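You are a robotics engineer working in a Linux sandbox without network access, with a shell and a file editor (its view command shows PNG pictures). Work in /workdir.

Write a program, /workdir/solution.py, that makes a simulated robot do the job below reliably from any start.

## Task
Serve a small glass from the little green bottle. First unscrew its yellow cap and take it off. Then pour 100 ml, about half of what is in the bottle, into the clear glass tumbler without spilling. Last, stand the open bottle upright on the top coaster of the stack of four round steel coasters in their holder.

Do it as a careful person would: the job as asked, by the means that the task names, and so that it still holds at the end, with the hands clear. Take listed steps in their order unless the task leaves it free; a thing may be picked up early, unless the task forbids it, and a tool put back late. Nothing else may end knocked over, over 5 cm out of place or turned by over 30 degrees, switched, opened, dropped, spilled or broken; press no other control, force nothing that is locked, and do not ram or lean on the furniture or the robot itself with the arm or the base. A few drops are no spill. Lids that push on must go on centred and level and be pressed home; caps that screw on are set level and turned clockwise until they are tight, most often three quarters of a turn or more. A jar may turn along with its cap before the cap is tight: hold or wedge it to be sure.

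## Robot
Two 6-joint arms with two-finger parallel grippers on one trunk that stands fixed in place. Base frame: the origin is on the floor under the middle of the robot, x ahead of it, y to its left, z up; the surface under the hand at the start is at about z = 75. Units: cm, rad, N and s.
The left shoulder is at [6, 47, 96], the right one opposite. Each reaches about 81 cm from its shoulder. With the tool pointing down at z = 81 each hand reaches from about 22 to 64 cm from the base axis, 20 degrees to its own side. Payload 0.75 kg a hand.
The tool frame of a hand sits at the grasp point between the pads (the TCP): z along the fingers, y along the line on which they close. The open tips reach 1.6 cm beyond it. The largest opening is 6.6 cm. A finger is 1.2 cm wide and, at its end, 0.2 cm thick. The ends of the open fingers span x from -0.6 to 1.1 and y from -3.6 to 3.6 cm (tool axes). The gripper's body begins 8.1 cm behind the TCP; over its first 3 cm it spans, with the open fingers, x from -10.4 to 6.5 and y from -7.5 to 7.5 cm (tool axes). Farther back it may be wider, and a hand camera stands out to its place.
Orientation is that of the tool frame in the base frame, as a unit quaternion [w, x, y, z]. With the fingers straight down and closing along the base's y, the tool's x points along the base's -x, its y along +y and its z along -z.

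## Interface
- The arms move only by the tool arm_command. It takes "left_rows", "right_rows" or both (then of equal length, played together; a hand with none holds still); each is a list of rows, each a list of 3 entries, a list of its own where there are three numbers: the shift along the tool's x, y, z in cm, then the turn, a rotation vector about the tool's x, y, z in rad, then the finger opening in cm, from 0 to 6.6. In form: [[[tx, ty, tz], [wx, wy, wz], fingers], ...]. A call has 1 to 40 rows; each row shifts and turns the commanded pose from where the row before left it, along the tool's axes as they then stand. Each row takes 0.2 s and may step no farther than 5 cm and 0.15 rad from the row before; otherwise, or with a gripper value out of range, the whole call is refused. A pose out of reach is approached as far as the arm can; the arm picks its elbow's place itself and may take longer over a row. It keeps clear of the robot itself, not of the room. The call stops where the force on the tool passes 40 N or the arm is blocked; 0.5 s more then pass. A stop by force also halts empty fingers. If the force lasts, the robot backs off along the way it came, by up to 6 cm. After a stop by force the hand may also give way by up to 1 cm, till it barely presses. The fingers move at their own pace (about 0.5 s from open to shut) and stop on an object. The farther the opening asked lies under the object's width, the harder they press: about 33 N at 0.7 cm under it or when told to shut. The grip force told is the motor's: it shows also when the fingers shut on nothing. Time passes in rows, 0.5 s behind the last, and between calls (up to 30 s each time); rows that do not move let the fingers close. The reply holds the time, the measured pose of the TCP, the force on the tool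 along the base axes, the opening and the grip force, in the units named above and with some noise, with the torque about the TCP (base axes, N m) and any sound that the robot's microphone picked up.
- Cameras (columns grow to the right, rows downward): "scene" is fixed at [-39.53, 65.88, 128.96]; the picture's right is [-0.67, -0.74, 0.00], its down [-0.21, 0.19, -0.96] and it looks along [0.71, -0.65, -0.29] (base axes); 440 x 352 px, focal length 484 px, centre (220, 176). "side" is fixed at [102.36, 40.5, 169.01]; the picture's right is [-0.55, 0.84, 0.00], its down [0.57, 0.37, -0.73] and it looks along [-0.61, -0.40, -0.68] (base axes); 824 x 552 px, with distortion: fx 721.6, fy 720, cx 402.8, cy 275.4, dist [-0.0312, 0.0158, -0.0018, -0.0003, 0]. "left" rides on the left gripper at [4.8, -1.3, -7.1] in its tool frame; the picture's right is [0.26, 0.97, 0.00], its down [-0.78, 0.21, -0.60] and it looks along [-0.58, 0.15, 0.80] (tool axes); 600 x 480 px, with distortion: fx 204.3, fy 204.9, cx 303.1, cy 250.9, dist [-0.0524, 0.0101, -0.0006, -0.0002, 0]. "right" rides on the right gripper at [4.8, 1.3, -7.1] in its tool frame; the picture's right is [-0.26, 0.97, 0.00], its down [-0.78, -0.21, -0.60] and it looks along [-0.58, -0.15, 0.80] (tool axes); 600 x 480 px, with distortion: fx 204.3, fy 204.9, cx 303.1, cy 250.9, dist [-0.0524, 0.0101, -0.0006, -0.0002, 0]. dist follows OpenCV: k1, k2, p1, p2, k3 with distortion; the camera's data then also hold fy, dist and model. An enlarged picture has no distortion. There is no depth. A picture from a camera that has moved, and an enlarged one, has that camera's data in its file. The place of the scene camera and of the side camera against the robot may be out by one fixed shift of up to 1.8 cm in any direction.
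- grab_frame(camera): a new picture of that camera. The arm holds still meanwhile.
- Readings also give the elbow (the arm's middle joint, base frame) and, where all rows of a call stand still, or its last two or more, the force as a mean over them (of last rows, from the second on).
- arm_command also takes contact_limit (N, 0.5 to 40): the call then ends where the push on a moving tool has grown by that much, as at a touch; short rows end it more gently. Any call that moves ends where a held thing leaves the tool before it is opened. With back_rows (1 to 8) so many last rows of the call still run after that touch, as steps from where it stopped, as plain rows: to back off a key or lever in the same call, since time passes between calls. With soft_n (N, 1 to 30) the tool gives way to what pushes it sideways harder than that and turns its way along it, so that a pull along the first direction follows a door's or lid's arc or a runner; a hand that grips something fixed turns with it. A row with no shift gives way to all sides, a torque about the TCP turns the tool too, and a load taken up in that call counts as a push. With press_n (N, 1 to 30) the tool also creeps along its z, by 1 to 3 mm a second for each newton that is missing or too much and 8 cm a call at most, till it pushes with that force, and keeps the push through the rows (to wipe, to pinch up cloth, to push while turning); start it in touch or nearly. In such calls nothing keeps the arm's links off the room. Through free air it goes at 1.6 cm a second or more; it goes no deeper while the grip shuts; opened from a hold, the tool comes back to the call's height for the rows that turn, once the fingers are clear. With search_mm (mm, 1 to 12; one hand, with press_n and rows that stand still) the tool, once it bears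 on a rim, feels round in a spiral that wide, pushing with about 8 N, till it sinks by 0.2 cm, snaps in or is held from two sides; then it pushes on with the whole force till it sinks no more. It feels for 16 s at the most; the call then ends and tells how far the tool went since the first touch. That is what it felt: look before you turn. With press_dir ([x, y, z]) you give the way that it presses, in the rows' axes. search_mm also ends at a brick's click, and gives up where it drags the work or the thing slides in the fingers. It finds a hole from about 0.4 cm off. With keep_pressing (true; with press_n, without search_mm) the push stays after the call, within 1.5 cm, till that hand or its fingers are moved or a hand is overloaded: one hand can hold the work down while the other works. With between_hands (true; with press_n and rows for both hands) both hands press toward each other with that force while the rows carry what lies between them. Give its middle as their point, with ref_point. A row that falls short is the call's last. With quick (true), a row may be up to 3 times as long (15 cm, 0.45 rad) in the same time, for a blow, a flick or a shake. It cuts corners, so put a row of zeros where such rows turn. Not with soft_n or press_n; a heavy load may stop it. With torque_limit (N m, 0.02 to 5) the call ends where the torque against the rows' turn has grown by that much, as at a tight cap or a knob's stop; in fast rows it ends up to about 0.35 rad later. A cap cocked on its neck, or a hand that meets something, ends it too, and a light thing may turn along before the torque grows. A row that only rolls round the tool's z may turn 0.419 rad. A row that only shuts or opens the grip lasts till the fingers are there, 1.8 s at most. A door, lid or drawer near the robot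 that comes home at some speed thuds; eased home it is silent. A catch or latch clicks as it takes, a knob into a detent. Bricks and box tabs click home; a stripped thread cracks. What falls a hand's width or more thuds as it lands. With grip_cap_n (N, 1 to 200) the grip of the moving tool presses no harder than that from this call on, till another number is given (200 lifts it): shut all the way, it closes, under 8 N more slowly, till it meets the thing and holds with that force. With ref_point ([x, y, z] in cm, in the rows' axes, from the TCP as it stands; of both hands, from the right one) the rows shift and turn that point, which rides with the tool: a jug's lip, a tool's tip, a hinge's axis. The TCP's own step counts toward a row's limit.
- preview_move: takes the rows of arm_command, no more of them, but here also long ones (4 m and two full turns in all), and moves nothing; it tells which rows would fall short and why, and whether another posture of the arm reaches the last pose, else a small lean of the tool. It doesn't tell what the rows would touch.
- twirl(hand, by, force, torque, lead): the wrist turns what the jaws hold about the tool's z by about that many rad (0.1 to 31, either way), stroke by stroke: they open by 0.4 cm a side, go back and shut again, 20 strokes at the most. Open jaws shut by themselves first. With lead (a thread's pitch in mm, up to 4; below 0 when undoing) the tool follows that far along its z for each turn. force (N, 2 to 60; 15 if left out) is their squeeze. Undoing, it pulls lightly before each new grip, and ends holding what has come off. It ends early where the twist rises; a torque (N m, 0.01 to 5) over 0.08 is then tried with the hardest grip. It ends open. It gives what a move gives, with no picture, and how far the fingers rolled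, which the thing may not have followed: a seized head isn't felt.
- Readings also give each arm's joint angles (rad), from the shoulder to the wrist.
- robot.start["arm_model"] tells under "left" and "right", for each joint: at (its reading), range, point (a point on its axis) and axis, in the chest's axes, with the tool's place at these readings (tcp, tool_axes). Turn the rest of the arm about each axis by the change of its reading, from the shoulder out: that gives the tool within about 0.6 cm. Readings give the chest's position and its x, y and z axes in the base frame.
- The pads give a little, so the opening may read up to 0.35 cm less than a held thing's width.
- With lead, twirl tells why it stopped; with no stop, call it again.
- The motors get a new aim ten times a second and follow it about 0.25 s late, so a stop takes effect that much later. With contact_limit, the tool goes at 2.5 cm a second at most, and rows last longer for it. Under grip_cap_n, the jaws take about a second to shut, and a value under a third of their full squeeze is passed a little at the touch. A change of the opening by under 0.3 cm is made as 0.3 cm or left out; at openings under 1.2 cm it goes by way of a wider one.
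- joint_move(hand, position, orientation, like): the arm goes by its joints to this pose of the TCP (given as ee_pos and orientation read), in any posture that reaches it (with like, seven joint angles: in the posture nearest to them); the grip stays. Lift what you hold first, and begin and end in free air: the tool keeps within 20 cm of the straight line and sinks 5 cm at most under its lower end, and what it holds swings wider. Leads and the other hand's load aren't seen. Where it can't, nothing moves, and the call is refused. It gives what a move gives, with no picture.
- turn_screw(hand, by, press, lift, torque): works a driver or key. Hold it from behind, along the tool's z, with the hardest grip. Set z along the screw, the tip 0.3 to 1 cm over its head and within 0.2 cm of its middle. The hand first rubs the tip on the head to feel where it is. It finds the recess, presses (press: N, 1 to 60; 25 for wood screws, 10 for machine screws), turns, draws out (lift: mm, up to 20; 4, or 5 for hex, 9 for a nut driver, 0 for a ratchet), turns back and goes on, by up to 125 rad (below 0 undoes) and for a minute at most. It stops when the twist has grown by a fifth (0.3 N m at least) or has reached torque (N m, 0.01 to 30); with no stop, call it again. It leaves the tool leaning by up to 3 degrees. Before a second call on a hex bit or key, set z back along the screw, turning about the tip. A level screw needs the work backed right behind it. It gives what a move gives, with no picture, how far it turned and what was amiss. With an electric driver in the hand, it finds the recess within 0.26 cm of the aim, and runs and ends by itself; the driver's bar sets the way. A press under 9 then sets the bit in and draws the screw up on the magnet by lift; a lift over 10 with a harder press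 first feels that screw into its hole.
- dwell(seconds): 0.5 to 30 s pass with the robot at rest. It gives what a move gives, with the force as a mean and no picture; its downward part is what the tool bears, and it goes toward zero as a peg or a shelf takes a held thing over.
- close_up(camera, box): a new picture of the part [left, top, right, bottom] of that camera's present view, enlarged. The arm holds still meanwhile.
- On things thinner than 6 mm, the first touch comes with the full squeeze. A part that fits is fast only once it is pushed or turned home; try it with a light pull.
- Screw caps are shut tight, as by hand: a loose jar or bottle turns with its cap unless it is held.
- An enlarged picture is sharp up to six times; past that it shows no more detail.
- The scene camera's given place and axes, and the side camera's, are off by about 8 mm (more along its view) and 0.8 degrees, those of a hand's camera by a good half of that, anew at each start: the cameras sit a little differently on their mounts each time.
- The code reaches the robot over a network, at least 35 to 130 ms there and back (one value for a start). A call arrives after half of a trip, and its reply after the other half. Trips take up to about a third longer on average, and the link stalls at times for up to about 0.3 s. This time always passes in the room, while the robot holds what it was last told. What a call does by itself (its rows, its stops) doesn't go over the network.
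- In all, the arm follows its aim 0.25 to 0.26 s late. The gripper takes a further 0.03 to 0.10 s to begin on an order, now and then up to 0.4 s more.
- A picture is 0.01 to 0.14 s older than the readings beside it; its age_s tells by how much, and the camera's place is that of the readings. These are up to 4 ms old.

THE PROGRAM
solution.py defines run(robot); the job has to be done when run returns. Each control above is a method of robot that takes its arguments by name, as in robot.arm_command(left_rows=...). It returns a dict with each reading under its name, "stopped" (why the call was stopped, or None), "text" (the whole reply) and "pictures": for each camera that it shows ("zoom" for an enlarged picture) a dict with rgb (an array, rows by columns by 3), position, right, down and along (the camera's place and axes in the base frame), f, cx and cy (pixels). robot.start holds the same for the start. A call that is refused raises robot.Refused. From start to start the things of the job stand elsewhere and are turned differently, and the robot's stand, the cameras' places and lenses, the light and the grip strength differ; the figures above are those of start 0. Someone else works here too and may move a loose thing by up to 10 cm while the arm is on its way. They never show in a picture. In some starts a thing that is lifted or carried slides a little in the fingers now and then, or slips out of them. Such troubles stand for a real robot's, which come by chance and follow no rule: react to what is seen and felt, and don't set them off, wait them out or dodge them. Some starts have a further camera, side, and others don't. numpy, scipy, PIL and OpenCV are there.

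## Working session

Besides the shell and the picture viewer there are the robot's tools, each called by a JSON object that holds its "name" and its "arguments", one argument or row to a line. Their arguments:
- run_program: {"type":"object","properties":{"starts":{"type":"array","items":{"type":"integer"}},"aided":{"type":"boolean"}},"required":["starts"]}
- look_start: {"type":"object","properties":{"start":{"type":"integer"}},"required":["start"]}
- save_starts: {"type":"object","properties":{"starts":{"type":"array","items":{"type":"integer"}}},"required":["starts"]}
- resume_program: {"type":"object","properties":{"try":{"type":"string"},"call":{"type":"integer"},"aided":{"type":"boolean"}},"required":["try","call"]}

Start 0 reads:
t: 0.0
left_ee_pos: [32.5, 14.13, 104.77]
left_orientation: [-0.003, 0.0, 1.0, 0.004]
left_force: [0.3, 0.0, 0.4]
left_moment: [0.04, -0.01, -0.04]
left_gripper_width: 6.6
left_grip_force: 0.1
left_joint angles: [0.892, 0.225, 0.0, 1.318, 0.0, 1.611, 0.892]
left_elbow: [13.8, 37.3, 123.89]
right_ee_pos: [33.04, -12.7, 104.72]
right_orientation: [-0.004, -0.001, 1.0, -0.005]
right_force: [-0.1, -0.2, 0.1]
right_moment: [0.02, -0.02, -0.01]
right_gripper_width: 6.6
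right_grip_force: 0.0
right_joint angles: [0.902, 0.279, 0.0, 1.241, 0.002, 1.635, 0.899]
right_elbow: [14.7, -36.0, 123.19]
chest position: [-0.0, 0.0, 96.0]
chest axes: [[1.0, 0.0, 0.0], [0.0, 1.0, 0.0], [0.0, 0.0, 1.0]]
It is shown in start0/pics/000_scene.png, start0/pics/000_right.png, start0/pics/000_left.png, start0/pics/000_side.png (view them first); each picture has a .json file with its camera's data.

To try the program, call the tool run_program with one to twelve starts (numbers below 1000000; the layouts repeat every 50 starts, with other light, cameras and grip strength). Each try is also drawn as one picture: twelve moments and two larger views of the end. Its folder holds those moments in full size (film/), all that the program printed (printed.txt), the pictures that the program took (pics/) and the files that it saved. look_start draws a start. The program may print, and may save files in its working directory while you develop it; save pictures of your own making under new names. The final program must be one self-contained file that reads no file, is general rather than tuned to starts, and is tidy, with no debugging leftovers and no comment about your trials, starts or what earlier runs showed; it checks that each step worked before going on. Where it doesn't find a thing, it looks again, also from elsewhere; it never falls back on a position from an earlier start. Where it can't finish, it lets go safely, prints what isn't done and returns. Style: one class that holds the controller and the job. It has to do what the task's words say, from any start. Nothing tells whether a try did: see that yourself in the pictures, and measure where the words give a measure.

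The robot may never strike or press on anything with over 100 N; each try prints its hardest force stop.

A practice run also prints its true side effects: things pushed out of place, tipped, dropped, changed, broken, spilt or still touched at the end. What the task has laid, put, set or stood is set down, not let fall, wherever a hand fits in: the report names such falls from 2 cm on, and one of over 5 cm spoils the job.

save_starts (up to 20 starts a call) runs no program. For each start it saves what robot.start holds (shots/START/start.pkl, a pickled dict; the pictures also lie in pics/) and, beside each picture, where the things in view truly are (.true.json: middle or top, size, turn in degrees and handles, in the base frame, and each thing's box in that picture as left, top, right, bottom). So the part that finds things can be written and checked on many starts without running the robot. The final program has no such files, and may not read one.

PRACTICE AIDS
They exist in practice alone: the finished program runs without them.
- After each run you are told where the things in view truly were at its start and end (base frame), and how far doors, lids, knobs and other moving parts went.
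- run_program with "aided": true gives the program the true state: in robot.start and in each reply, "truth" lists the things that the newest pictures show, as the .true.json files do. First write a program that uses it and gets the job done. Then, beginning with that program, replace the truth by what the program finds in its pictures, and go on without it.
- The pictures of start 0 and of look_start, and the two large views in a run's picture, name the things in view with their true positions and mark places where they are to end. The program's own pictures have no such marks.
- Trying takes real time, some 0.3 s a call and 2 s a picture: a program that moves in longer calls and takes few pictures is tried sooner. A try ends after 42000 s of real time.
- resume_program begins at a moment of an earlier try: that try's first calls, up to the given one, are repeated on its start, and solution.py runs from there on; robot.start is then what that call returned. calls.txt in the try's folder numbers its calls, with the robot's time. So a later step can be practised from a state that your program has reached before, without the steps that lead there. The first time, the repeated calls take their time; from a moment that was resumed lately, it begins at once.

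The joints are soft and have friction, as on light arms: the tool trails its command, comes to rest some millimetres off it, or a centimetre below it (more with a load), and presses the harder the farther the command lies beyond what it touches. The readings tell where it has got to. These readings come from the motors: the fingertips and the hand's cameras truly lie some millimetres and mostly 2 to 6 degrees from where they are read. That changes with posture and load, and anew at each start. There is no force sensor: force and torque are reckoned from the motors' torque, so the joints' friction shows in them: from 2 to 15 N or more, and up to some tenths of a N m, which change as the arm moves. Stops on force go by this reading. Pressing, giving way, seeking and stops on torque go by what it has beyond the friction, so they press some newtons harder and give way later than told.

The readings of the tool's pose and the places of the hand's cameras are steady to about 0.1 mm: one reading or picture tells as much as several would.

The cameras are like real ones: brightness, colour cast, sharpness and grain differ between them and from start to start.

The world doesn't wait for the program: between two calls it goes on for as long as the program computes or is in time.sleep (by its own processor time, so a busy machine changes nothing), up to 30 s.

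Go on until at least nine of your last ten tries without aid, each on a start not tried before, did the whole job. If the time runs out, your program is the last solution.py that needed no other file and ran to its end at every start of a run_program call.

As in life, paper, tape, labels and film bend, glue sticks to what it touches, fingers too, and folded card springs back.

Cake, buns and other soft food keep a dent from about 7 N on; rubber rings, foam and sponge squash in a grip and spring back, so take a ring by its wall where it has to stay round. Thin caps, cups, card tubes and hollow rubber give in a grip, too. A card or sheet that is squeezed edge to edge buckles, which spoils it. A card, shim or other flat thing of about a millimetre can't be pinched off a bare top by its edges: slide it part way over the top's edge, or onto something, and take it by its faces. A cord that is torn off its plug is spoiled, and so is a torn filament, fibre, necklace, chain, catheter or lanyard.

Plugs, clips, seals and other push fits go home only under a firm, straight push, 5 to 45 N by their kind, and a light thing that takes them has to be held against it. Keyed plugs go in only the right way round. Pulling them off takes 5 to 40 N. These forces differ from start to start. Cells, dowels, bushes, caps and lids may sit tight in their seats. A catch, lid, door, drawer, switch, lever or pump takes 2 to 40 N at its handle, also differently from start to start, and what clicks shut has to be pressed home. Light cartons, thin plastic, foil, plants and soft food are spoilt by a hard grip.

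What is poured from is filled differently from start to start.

```bash
cd /workdir; ls -laR . | head -50; cat start0/pics/*.json; nproc; python3 -c "import sys, cv2, scipy, numpy; print(sys.version, cv2.__version__, scipy.__version__, numpy.__version__)"; pip list 2>/dev/null
```

```text
.:
total 16
drwxr-xr-x  4 agent agent 4096 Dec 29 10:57 .
drwxr-xr-x 22 root  root  4096 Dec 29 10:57 ..
drwxr-xr-x  2 agent agent 4096 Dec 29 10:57 pics
drwxr-xr-x  3 agent agent 4096 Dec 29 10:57 start0

./pics:
total 8
drwxr-xr-x 2 agent agent 4096 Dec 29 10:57 .
drwxr-xr-x 4 agent agent 4096 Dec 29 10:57 ..

./start0:
total 12
drwxr-xr-x 3 agent agent 4096 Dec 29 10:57 .
drwxr-xr-x 4 agent agent 4096 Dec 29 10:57 ..
drwxr-xr-x 2 agent agent 4096 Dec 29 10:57 pics

./start0/pics:
total 1760
drwxr-xr-x 2 agent agent   4096 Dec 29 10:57 .
drwxr-xr-x 3 agent agent   4096 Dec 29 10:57 ..
-rw-r--r-- 1 agent agent    276 Jan  1  1970 000_left.json
-rw-r--r-- 1 agent agent 393193 Jan  1  1970 000_left.png
-rw-r--r-- 1 agent agent    274 Jan  1  1970 000_right.json
-rw-r--r-- 1 agent agent 367149 Jan  1  1970 000_right.png
-rw-r--r-- 1 agent agent    197 Jan  1  1970 000_scene.json
-rw-r--r-- 1 agent agent 270051 Jan  1  1970 000_scene.png
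-rw-r--r-- 1 agent agent    275 Jan  1  1970 000_side.json
-rw-r--r-- 1 agent agent 742739 Jan  1  1970 000_side.png
{"position": [27.76, 12.75, 111.82], "right": [-0.2556, 0.9667, 0.0124], "down": [0.7803, 0.1987, 0.5929], "along": [0.5707, 0.1612, -0.8051], "f": 204.3, "cx": 303.1, "cy": 250.9, "fy": 204.9, "dist": [-0.0524, 0.0101, -0.0006, -0.0002, 0], "model": "radial", "age_s": 0.026}{"position": [28.37, -11.37, 111.8], "right": [0.2546, 0.9669, -0.0106], "down": [0.781, -0.1992, 0.592], "along": [0.5703, -0.159, -0.8058], "f": 204.3, "cx": 303.1, "cy": 250.9, "fy": 204.9, "dist": [-0.0524, 0.0101, -0.0006, -0.0002, 0], "model": "radial", "age_s": 0.03}{"position": [-39.53, 65.88, 128.96], "right": [-0.6738, -0.7389, 0.0], "down": [-0.2113, 0.1927, -0.9582], "along": [0.7081, -0.6456, -0.286], "f": 483.6, "cx": 220.0, "cy": 176.0, "age_s": 0.036}{"position": [102.36, 40.5, 169.01], "right": [-0.5491, 0.8357, 0.0], "down": [0.5675, 0.3729, -0.7341], "along": [-0.6135, -0.4031, -0.679], "f": 721.6, "cx": 402.8, "cy": 275.4, "fy": 720.0, "dist": [-0.0312, 0.0158, -0.0018, -0.0003, 0], "model": "radial", "age_s": 0.037}2
3.13.15 (main, Aug  5 2026, 12:25:43) [GCC 15.3.0] 4.12.0 1.16.1 2.3.5
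```

View /workdir/start0/pics/000_scene.png

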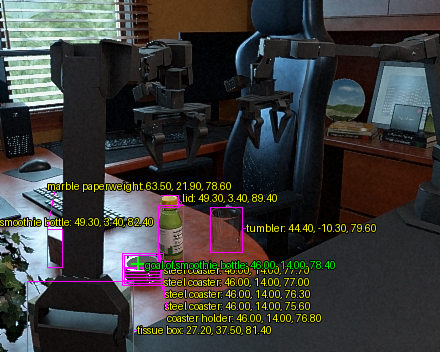

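View /workdir/start0/pics/000_side.png

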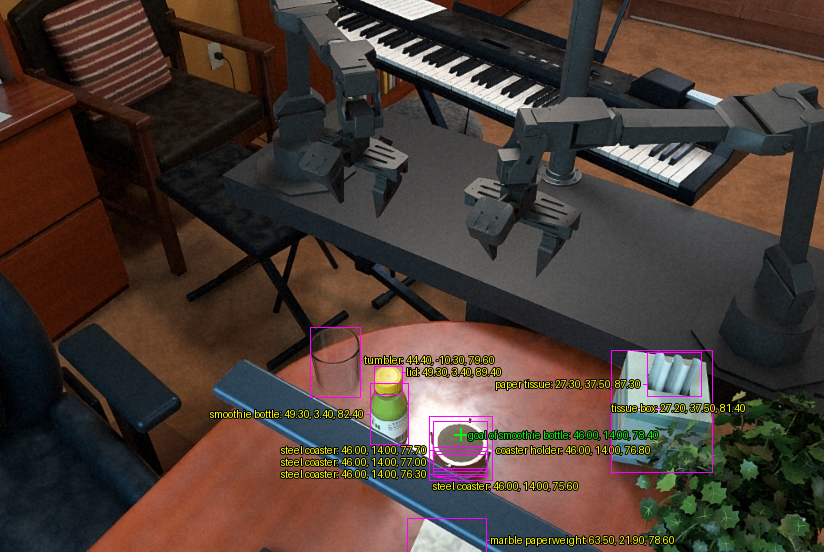

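View /workdir/start0/pics/000_left.png

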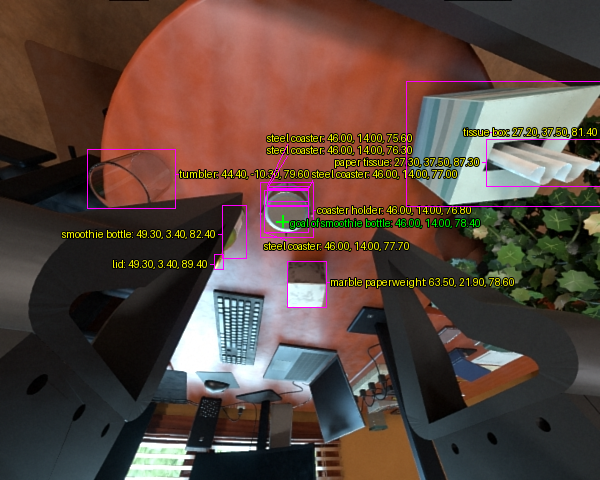

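View /workdir/start0/pics/000_right.png

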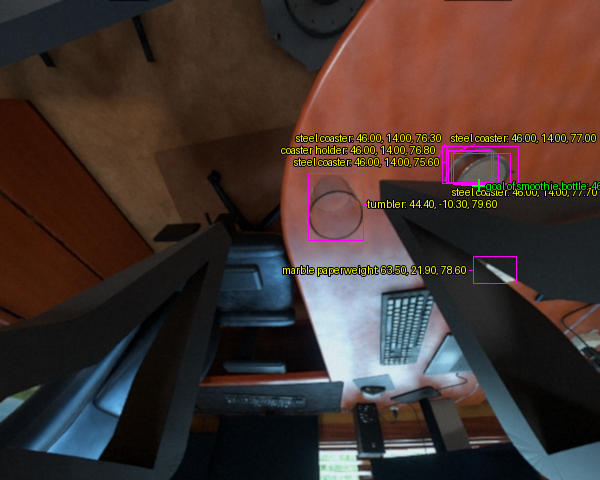

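{"name": "save_starts", "arguments": {
  "starts": [0,1,2,3,4,5,6,7,8,9,10,11,12,13,14,15,16,17,18,19]
}}

```text
shots/0: start.pkl, pics/000_scene.true.json, pics/000_right.true.json, pics/000_left.true.json, pics/000_side.true.json
shots/1: start.pkl, pics/000_scene.true.json, pics/000_right.true.json, pics/000_left.true.json, pics/000_side.true.json
shots/2: start.pkl, pics/000_scene.true.json, pics/000_right.true.json, pics/000_left.true.json, pics/000_side.true.json
shots/3: start.pkl, pics/000_scene.true.json, pics/000_right.true.json, pics/000_left.true.json, pics/000_side.true.json
shots/4: start.pkl, pics/000_scene.true.json, pics/000_right.true.json, pics/000_left.true.json, pics/000_side.true.json
shots/5: start.pkl, pics/000_scene.true.json, pics/000_right.true.json, pics/000_left.true.json, pics/000_side.true.json
shots/6: start.pkl, pics/000_scene.true.json, pics/000_right.true.json, pics/000_left.true.json, pics/000_side.true.json
shots/7: start.pkl, pics/000_scene.true.json, pics/000_right.true.json, pics/000_left.true.json, pics/000_side.true.json
shots/8: start.pkl, pics/000_scene.true.json, pics/000_right.true.json, pics/000_left.true.json, pics/000_side.true.json
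shots/9: start.pkl, pics/000_scene.true.json, pics/000_right.true.json, pics/000_left.true.json, pics/000_side.true.json
shots/10: start.pkl, pics/000_scene.true.json, pics/000_right.true.json, pics/000_left.true.json, pics/000_side.true.json
shots/11: start.pkl, pics/000_scene.true.json, pics/000_right.true.json, pics/000_left.true.json, pics/000_side.true.json
shots/12: start.pkl, pics/000_scene.true.json, pics/000_right.true.json, pics/000_left.true.json, pics/000_side.true.json
shots/13: start.pkl, pics/000_scene.true.json, pics/000_right.true.json, pics/000_left.true.json, pics/000_side.true.json
shots/14: start.pkl, pics/000_scene.true.json, pics/000_right.true.json, pics/000_left.true.json, pics/000_side.true.json
shots/15: start.pkl, pics/000_scene.true.json, pics/000_right.true.json, pics/000_left.true.json, pics/000_side.true.json
shots/16: start.pkl, pics/000_scene.true.json, pics/000_right.true.json, pics/000_left.true.json, pics/000_side.true.json
shots/17: start.pkl, pics/000_scene.true.json, pics/000_right.true.json, pics/000_left.true.json, pics/000_side.true.json
shots/18: start.pkl, pics/000_scene.true.json, pics/000_right.true.json, pics/000_left.true.json, pics/000_side.true.json
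shots/19: start.pkl, pics/000_scene.true.json, pics/000_right.true.json, pics/000_left.true.json, pics/000_side.true.json
```

```bash
cd /workdir; ls -R shots/0; cat shots/0/pics/000_side.true.json; python3 - <<'E'
import pickle, pprint, numpy as np
s=pickle.load(open('shots/0/start.pkl','rb'))
for k,v in s.items():
    if k=='pictures':
        for c,p in v.items(): print(c,{a:(b.shape if a=='rgb' else b) for a,b in p.items()})
    else: print(k, ':', end=' '); pprint.pprint(v, width=200)
E
```

```text
shots/0:
pics
start.pkl

shots/0/pics:
000_left.json
000_left.png
000_left.true.json
000_right.json
000_right.png
000_right.true.json
000_scene.json
000_scene.png
000_scene.true.json
000_side.json
000_side.png
000_side.true.json
{"time_s": 0.0, "things": [{"name": "smoothie bottle", "centre": [49.3, 3.4, 82.4], "size": [5.6, 5.6, 14.8], "yaw": 49.0, "tilt": 0, "foot_top_z": [75.0, 89.8], "box": [370, 383, 408, 444]}, {"name": "tumbler", "centre": [44.4, -10.3, 79.6], "size": [8.0, 7.8, 9.2], "yaw": 45.0, "tilt": 0, "foot_top_z": [75.0, 84.2], "box": [310, 327, 360, 397]}, {"name": "steel coaster", "centre": [46.0, 14.0, 77.7], "size": [8.2, 8.2, 0.7], "yaw": -90.0, "tilt": 0, "foot_top_z": [77.4, 78.1], "box": [433, 421, 487, 468]}, {"name": "lid", "centre": [49.3, 3.4, 89.4], "size": [4.1, 4.1, 1.5], "yaw": 49.0, "tilt": 0, "foot_top_z": [88.6, 90.1], "box": [374, 366, 402, 394]}, {"name": "paper tissue", "centre": [27.3, 37.5, 87.3], "corners": [[28.4, 34.6, 93.5], [26.4, 40.6, 93.5], [25.7, 39.8, 86.5], [27.7, 34.6, 93.5]], "top_z": 93.5, "own_corners": [[26.3, 39.9, 81.0], [28.1, 34.9, 81.0], [28.4, 34.6, 93.5], [26.4, 40.6, 93.5]], "lies_open": 0.05, "box": [647, 352, 701, 396]}, {"name": "steel coaster", "centre": [46.0, 14.0, 77.0], "size": [8.2, 8.2, 0.7], "yaw":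 -90.0, "tilt": 0, "foot_top_z": [76.7, 77.4], "box": [433, 447, 487, 471]}, {"name": "steel coaster", "centre": [46.0, 14.0, 76.3], "size": [8.2, 8.2, 0.7], "yaw": -90.0, "tilt": 0, "foot_top_z": [76.0, 76.7], "box": [433, 451, 487, 474]}, {"name": "steel coaster", "centre": [46.0, 14.0, 75.6], "size": [8.2, 8.2, 0.7], "yaw": -90.0, "tilt": 0, "foot_top_z": [75.3, 76.0], "box": [433, 454, 487, 476]}, {"name": "coaster holder", "centre": [46.0, 14.0, 76.8], "size": [9.7, 9.7, 3.6], "yaw": -90.0, "tilt": 0, "foot_top_z": [75.0, 78.6], "box": [429, 416, 492, 480]}, {"name": "tissue box", "centre": [27.2, 37.5, 81.4], "size": [11.4, 11.4, 12.8], "yaw": -70.0, "tilt": 0, "foot_top_z": [75.0, 87.8], "box": [611, 350, 712, 472]}, {"name": "marble paperweight", "centre": [63.5, 21.9, 78.6], "size": [8.5, 8.5, 7.2], "yaw": -80.0, "tilt": 0, "foot_top_z": [75.0, 82.2], "box": [407, 518, 486, 559]}]}stopped : None
text : ('t: 0.0\n'
 'left_ee_pos: [32.5, 14.13, 104.77]\n'
 'left_orientation: [-0.003, 0.0, 1.0, 0.004]\n'
 'left_force: [0.3, 0.0, 0.4]\n'
 'left_moment: [0.04, -0.01, -0.04]\n'
 'left_gripper_width: 6.6\n'
 'left_grip_force: 0.1\n'
 'left_joint angles: [0.892, 0.225, 0.0, 1.318, 0.0, 1.611, 0.892]\n'
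 'left_elbow: [13.8, 37.3, 123.89]\n'
 'right_ee_pos: [33.04, -12.7, 104.72]\n'
 'right_orientation: [-0.004, -0.001, 1.0, -0.005]\n'
 'right_force: [-0.1, -0.2, 0.1]\n'
 'right_moment: [0.02, -0.02, -0.01]\n'
 'right_gripper_width: 6.6\n'
 'right_grip_force: 0.0\n'
 'right_joint angles: [0.902, 0.279, 0.0, 1.241, 0.002, 1.635, 0.899]\n'
 'right_elbow: [14.7, -36.0, 123.19]\n'
 'chest position: [-0.0, 0.0, 96.0]\n'
 'chest axes: [[1.0, 0.0, 0.0], [0.0, 1.0, 0.0], [0.0, 0.0, 1.0]]')
t : 0.0
left_ee_pos : [32.5, 14.13, 104.77]
left_orientation : [-0.003, 0.0, 1.0, 0.004]
left_force : [0.3, 0.0, 0.4]
left_moment : [0.04, -0.01, -0.04]
left_gripper_width : 6.6
left_grip_force : 0.1
left_joint angles : [0.892, 0.225, 0.0, 1.318, 0.0, 1.611, 0.892]
left_elbow : [13.8, 37.3, 123.89]
right_ee_pos : [33.04, -12.7, 104.72]
right_orientation : [-0.004, -0.001, 1.0, -0.005]
right_force : [-0.1, -0.2, 0.1]
right_moment : [0.02, -0.02, -0.01]
right_gripper_width : 6.6
right_grip_force : 0.0
right_joint angles : [0.902, 0.279, 0.0, 1.241, 0.002, 1.635, 0.899]
right_elbow : [14.7, -36.0, 123.19]
chest position : [-0.0, 0.0, 96.0]
chest axes : [[1.0, 0.0, 0.0], [0.0, 1.0, 0.0], [0.0, 0.0, 1.0]]
scene {'position': array([-39.53,  65.88, 128.96]), 'right': array([-0.6738, -0.7389,  0.    ]), 'down': array([-0.2113,  0.1927, -0.9582]), 'along': array([ 0.7081, -0.6456, -0.286 ]), 'f': 483.6, 'cx': 220.0, 'cy': 176.0, 'age_s': 0.036, 'rgb': (352, 440, 3)}
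right {'position': array([ 28.37, -11.37, 111.8 ]), 'right': array([ 0.2546,  0.9669, -0.0106]), 'down': array([ 0.781 , -0.1992,  0.592 ]), 'along': array([ 0.5703, -0.159 , -0.8058]), 'f': 204.3, 'cx': 303.1, 'cy': 250.9, 'fy': 204.9, 'dist': array([-0.0524,  0.0101, -0.0006, -0.0002,  0.    ]), 'model': 'radial', 'age_s': 0.03, 'rgb': (480, 600, 3)}
left {'position': array([ 27.76,  12.75, 111.82]), 'right': array([-0.2556,  0.9667,  0.0124]), 'down': array([0.7803, 0.1987, 0.5929]), 'along': array([ 0.5707,  0.1612, -0.8051]), 'f': 204.3, 'cx': 303.1, 'cy': 250.9, 'fy': 204.9, 'dist': array([-0.0524,  0.0101, -0.0006, -0.0002,  0.    ]), 'model': 'radial', 'age_s': 0.026, 'rgb': (480, 600, 3)}
side {'position': array([102.36,  40.5 , 169.01]), 'right': array([-0.5491,  0.8357,  0.    ]), 'down': array([ 0.5675,  0.3729, -0.7341]), 'along': array([-0.6135, -0.4031, -0.679 ]), 'f': 721.6, 'cx': 402.8, 'cy': 275.4, 'fy': 720.0, 'dist': array([-0.0312,  0.0158, -0.0018, -0.0003,  0.    ]), 'model': 'radial', 'age_s': 0.037, 'rgb': (552, 824, 3)}
arm_model : {'left': {'at': [0.89204, 0.2248, 0.0, 1.31842, 0.0007, 1.61076, 0.89134],
          'axis': [[0.0, 0.0, -1.0], [0.7783, 0.6279, 0.0], [0.0, 0.0, 0.0], [0.7783, 0.6279, 0.0], [-0.6276, 0.778, -0.0275], [0.7783, 0.6278, -0.0007], [0.0084, -0.0093, 0.9999]],
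          'point': [[6.0, 47.0, -4.8], [6.0, 47.0, 0.0], [6.0, 47.0, 0.0], [13.84, 37.28, 27.92], [26.4, 21.72, 28.47], [32.67, 13.94, 28.74], [32.58, 14.03, 18.27]],
          'range': [[-3.05433, 3.05433], [-1.81514, 1.22173], [0.0, 0.0], [0.03491, 3.10669], [-3.05433, 3.05433], [-1.8326, 2.19911], [-3.05433, 3.05433]],
          'slides': [False, False, False, False, False, False, False],
          'tcp': [32.51, 14.12, 8.77],
          'tool_axes': [[-1.0, -0.0001, 0.0076], [0.0, 1.0, 0.0093], [-0.0076, 0.0093, -0.9999]]},
 'right': {'at': [0.90234, 0.27943, 0.0, 1.24128, 0.00105, 1.63468, 0.89972],
           'axis': [[0.0, 0.0, 1.0], [-0.7848, 0.6197, 0.0], [0.0, 0.0, 0.0], [-0.7848, 0.6197, 0.0], [0.6189, 0.7838, 0.0501], [-0.7849, 0.6197, 0.001], [-0.0093, -0.0101, -0.9999]],
           'point': [[6.0, -47.0, -4.81], [6.0, -47.0, 0.0], [6.0, -47.0, 0.0], [14.68, -36.01, 27.19], [27.05, -20.34, 28.2], [33.24, -12.5, 28.7], [33.15, -12.6, 18.22]],
           'range': [[-3.05433, 3.05433], [-1.81514, 1.22173], [0.0, 0.0], [0.03491, 3.10669], [-3.05433, 3.05433], [-1.8326, 2.19911], [-3.05433, 3.05433]],
           'slides': [False, False, False, False, False, False, False],
           'tcp': [33.07, -12.7, 8.73],
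           'tool_axes': [[-1.0, -0.002, 0.0085], [-0.0021, 0.9999, -0.0101], [-0.0085, -0.0101, -0.9999]]}}
```

{"name": "save_starts", "arguments": {
  "starts": [20,21,22,23,24,25,26,27,28,29]
}}

```text
shots/20: start.pkl, pics/000_scene.true.json, pics/000_right.true.json, pics/000_left.true.json, pics/000_side.true.json
shots/21: start.pkl, pics/000_scene.true.json, pics/000_right.true.json, pics/000_left.true.json, pics/000_side.true.json
shots/22: start.pkl, pics/000_scene.true.json, pics/000_right.true.json, pics/000_left.true.json, pics/000_side.true.json
shots/23: start.pkl, pics/000_scene.true.json, pics/000_right.true.json, pics/000_left.true.json, pics/000_side.true.json
shots/24: start.pkl, pics/000_scene.true.json, pics/000_right.true.json, pics/000_left.true.json, pics/000_side.true.json
shots/25: start.pkl, pics/000_scene.true.json, pics/000_right.true.json, pics/000_left.true.json, pics/000_side.true.json
shots/26: start.pkl, pics/000_scene.true.json, pics/000_right.true.json, pics/000_left.true.json, pics/000_side.true.json
shots/27: start.pkl, pics/000_scene.true.json, pics/000_right.true.json, pics/000_left.true.json, pics/000_side.true.json
shots/28: start.pkl, pics/000_scene.true.json, pics/000_right.true.json, pics/000_left.true.json, pics/000_side.true.json
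shots/29: start.pkl, pics/000_scene.true.json, pics/000_right.true.json, pics/000_left.true.json, pics/000_side.true.json
```

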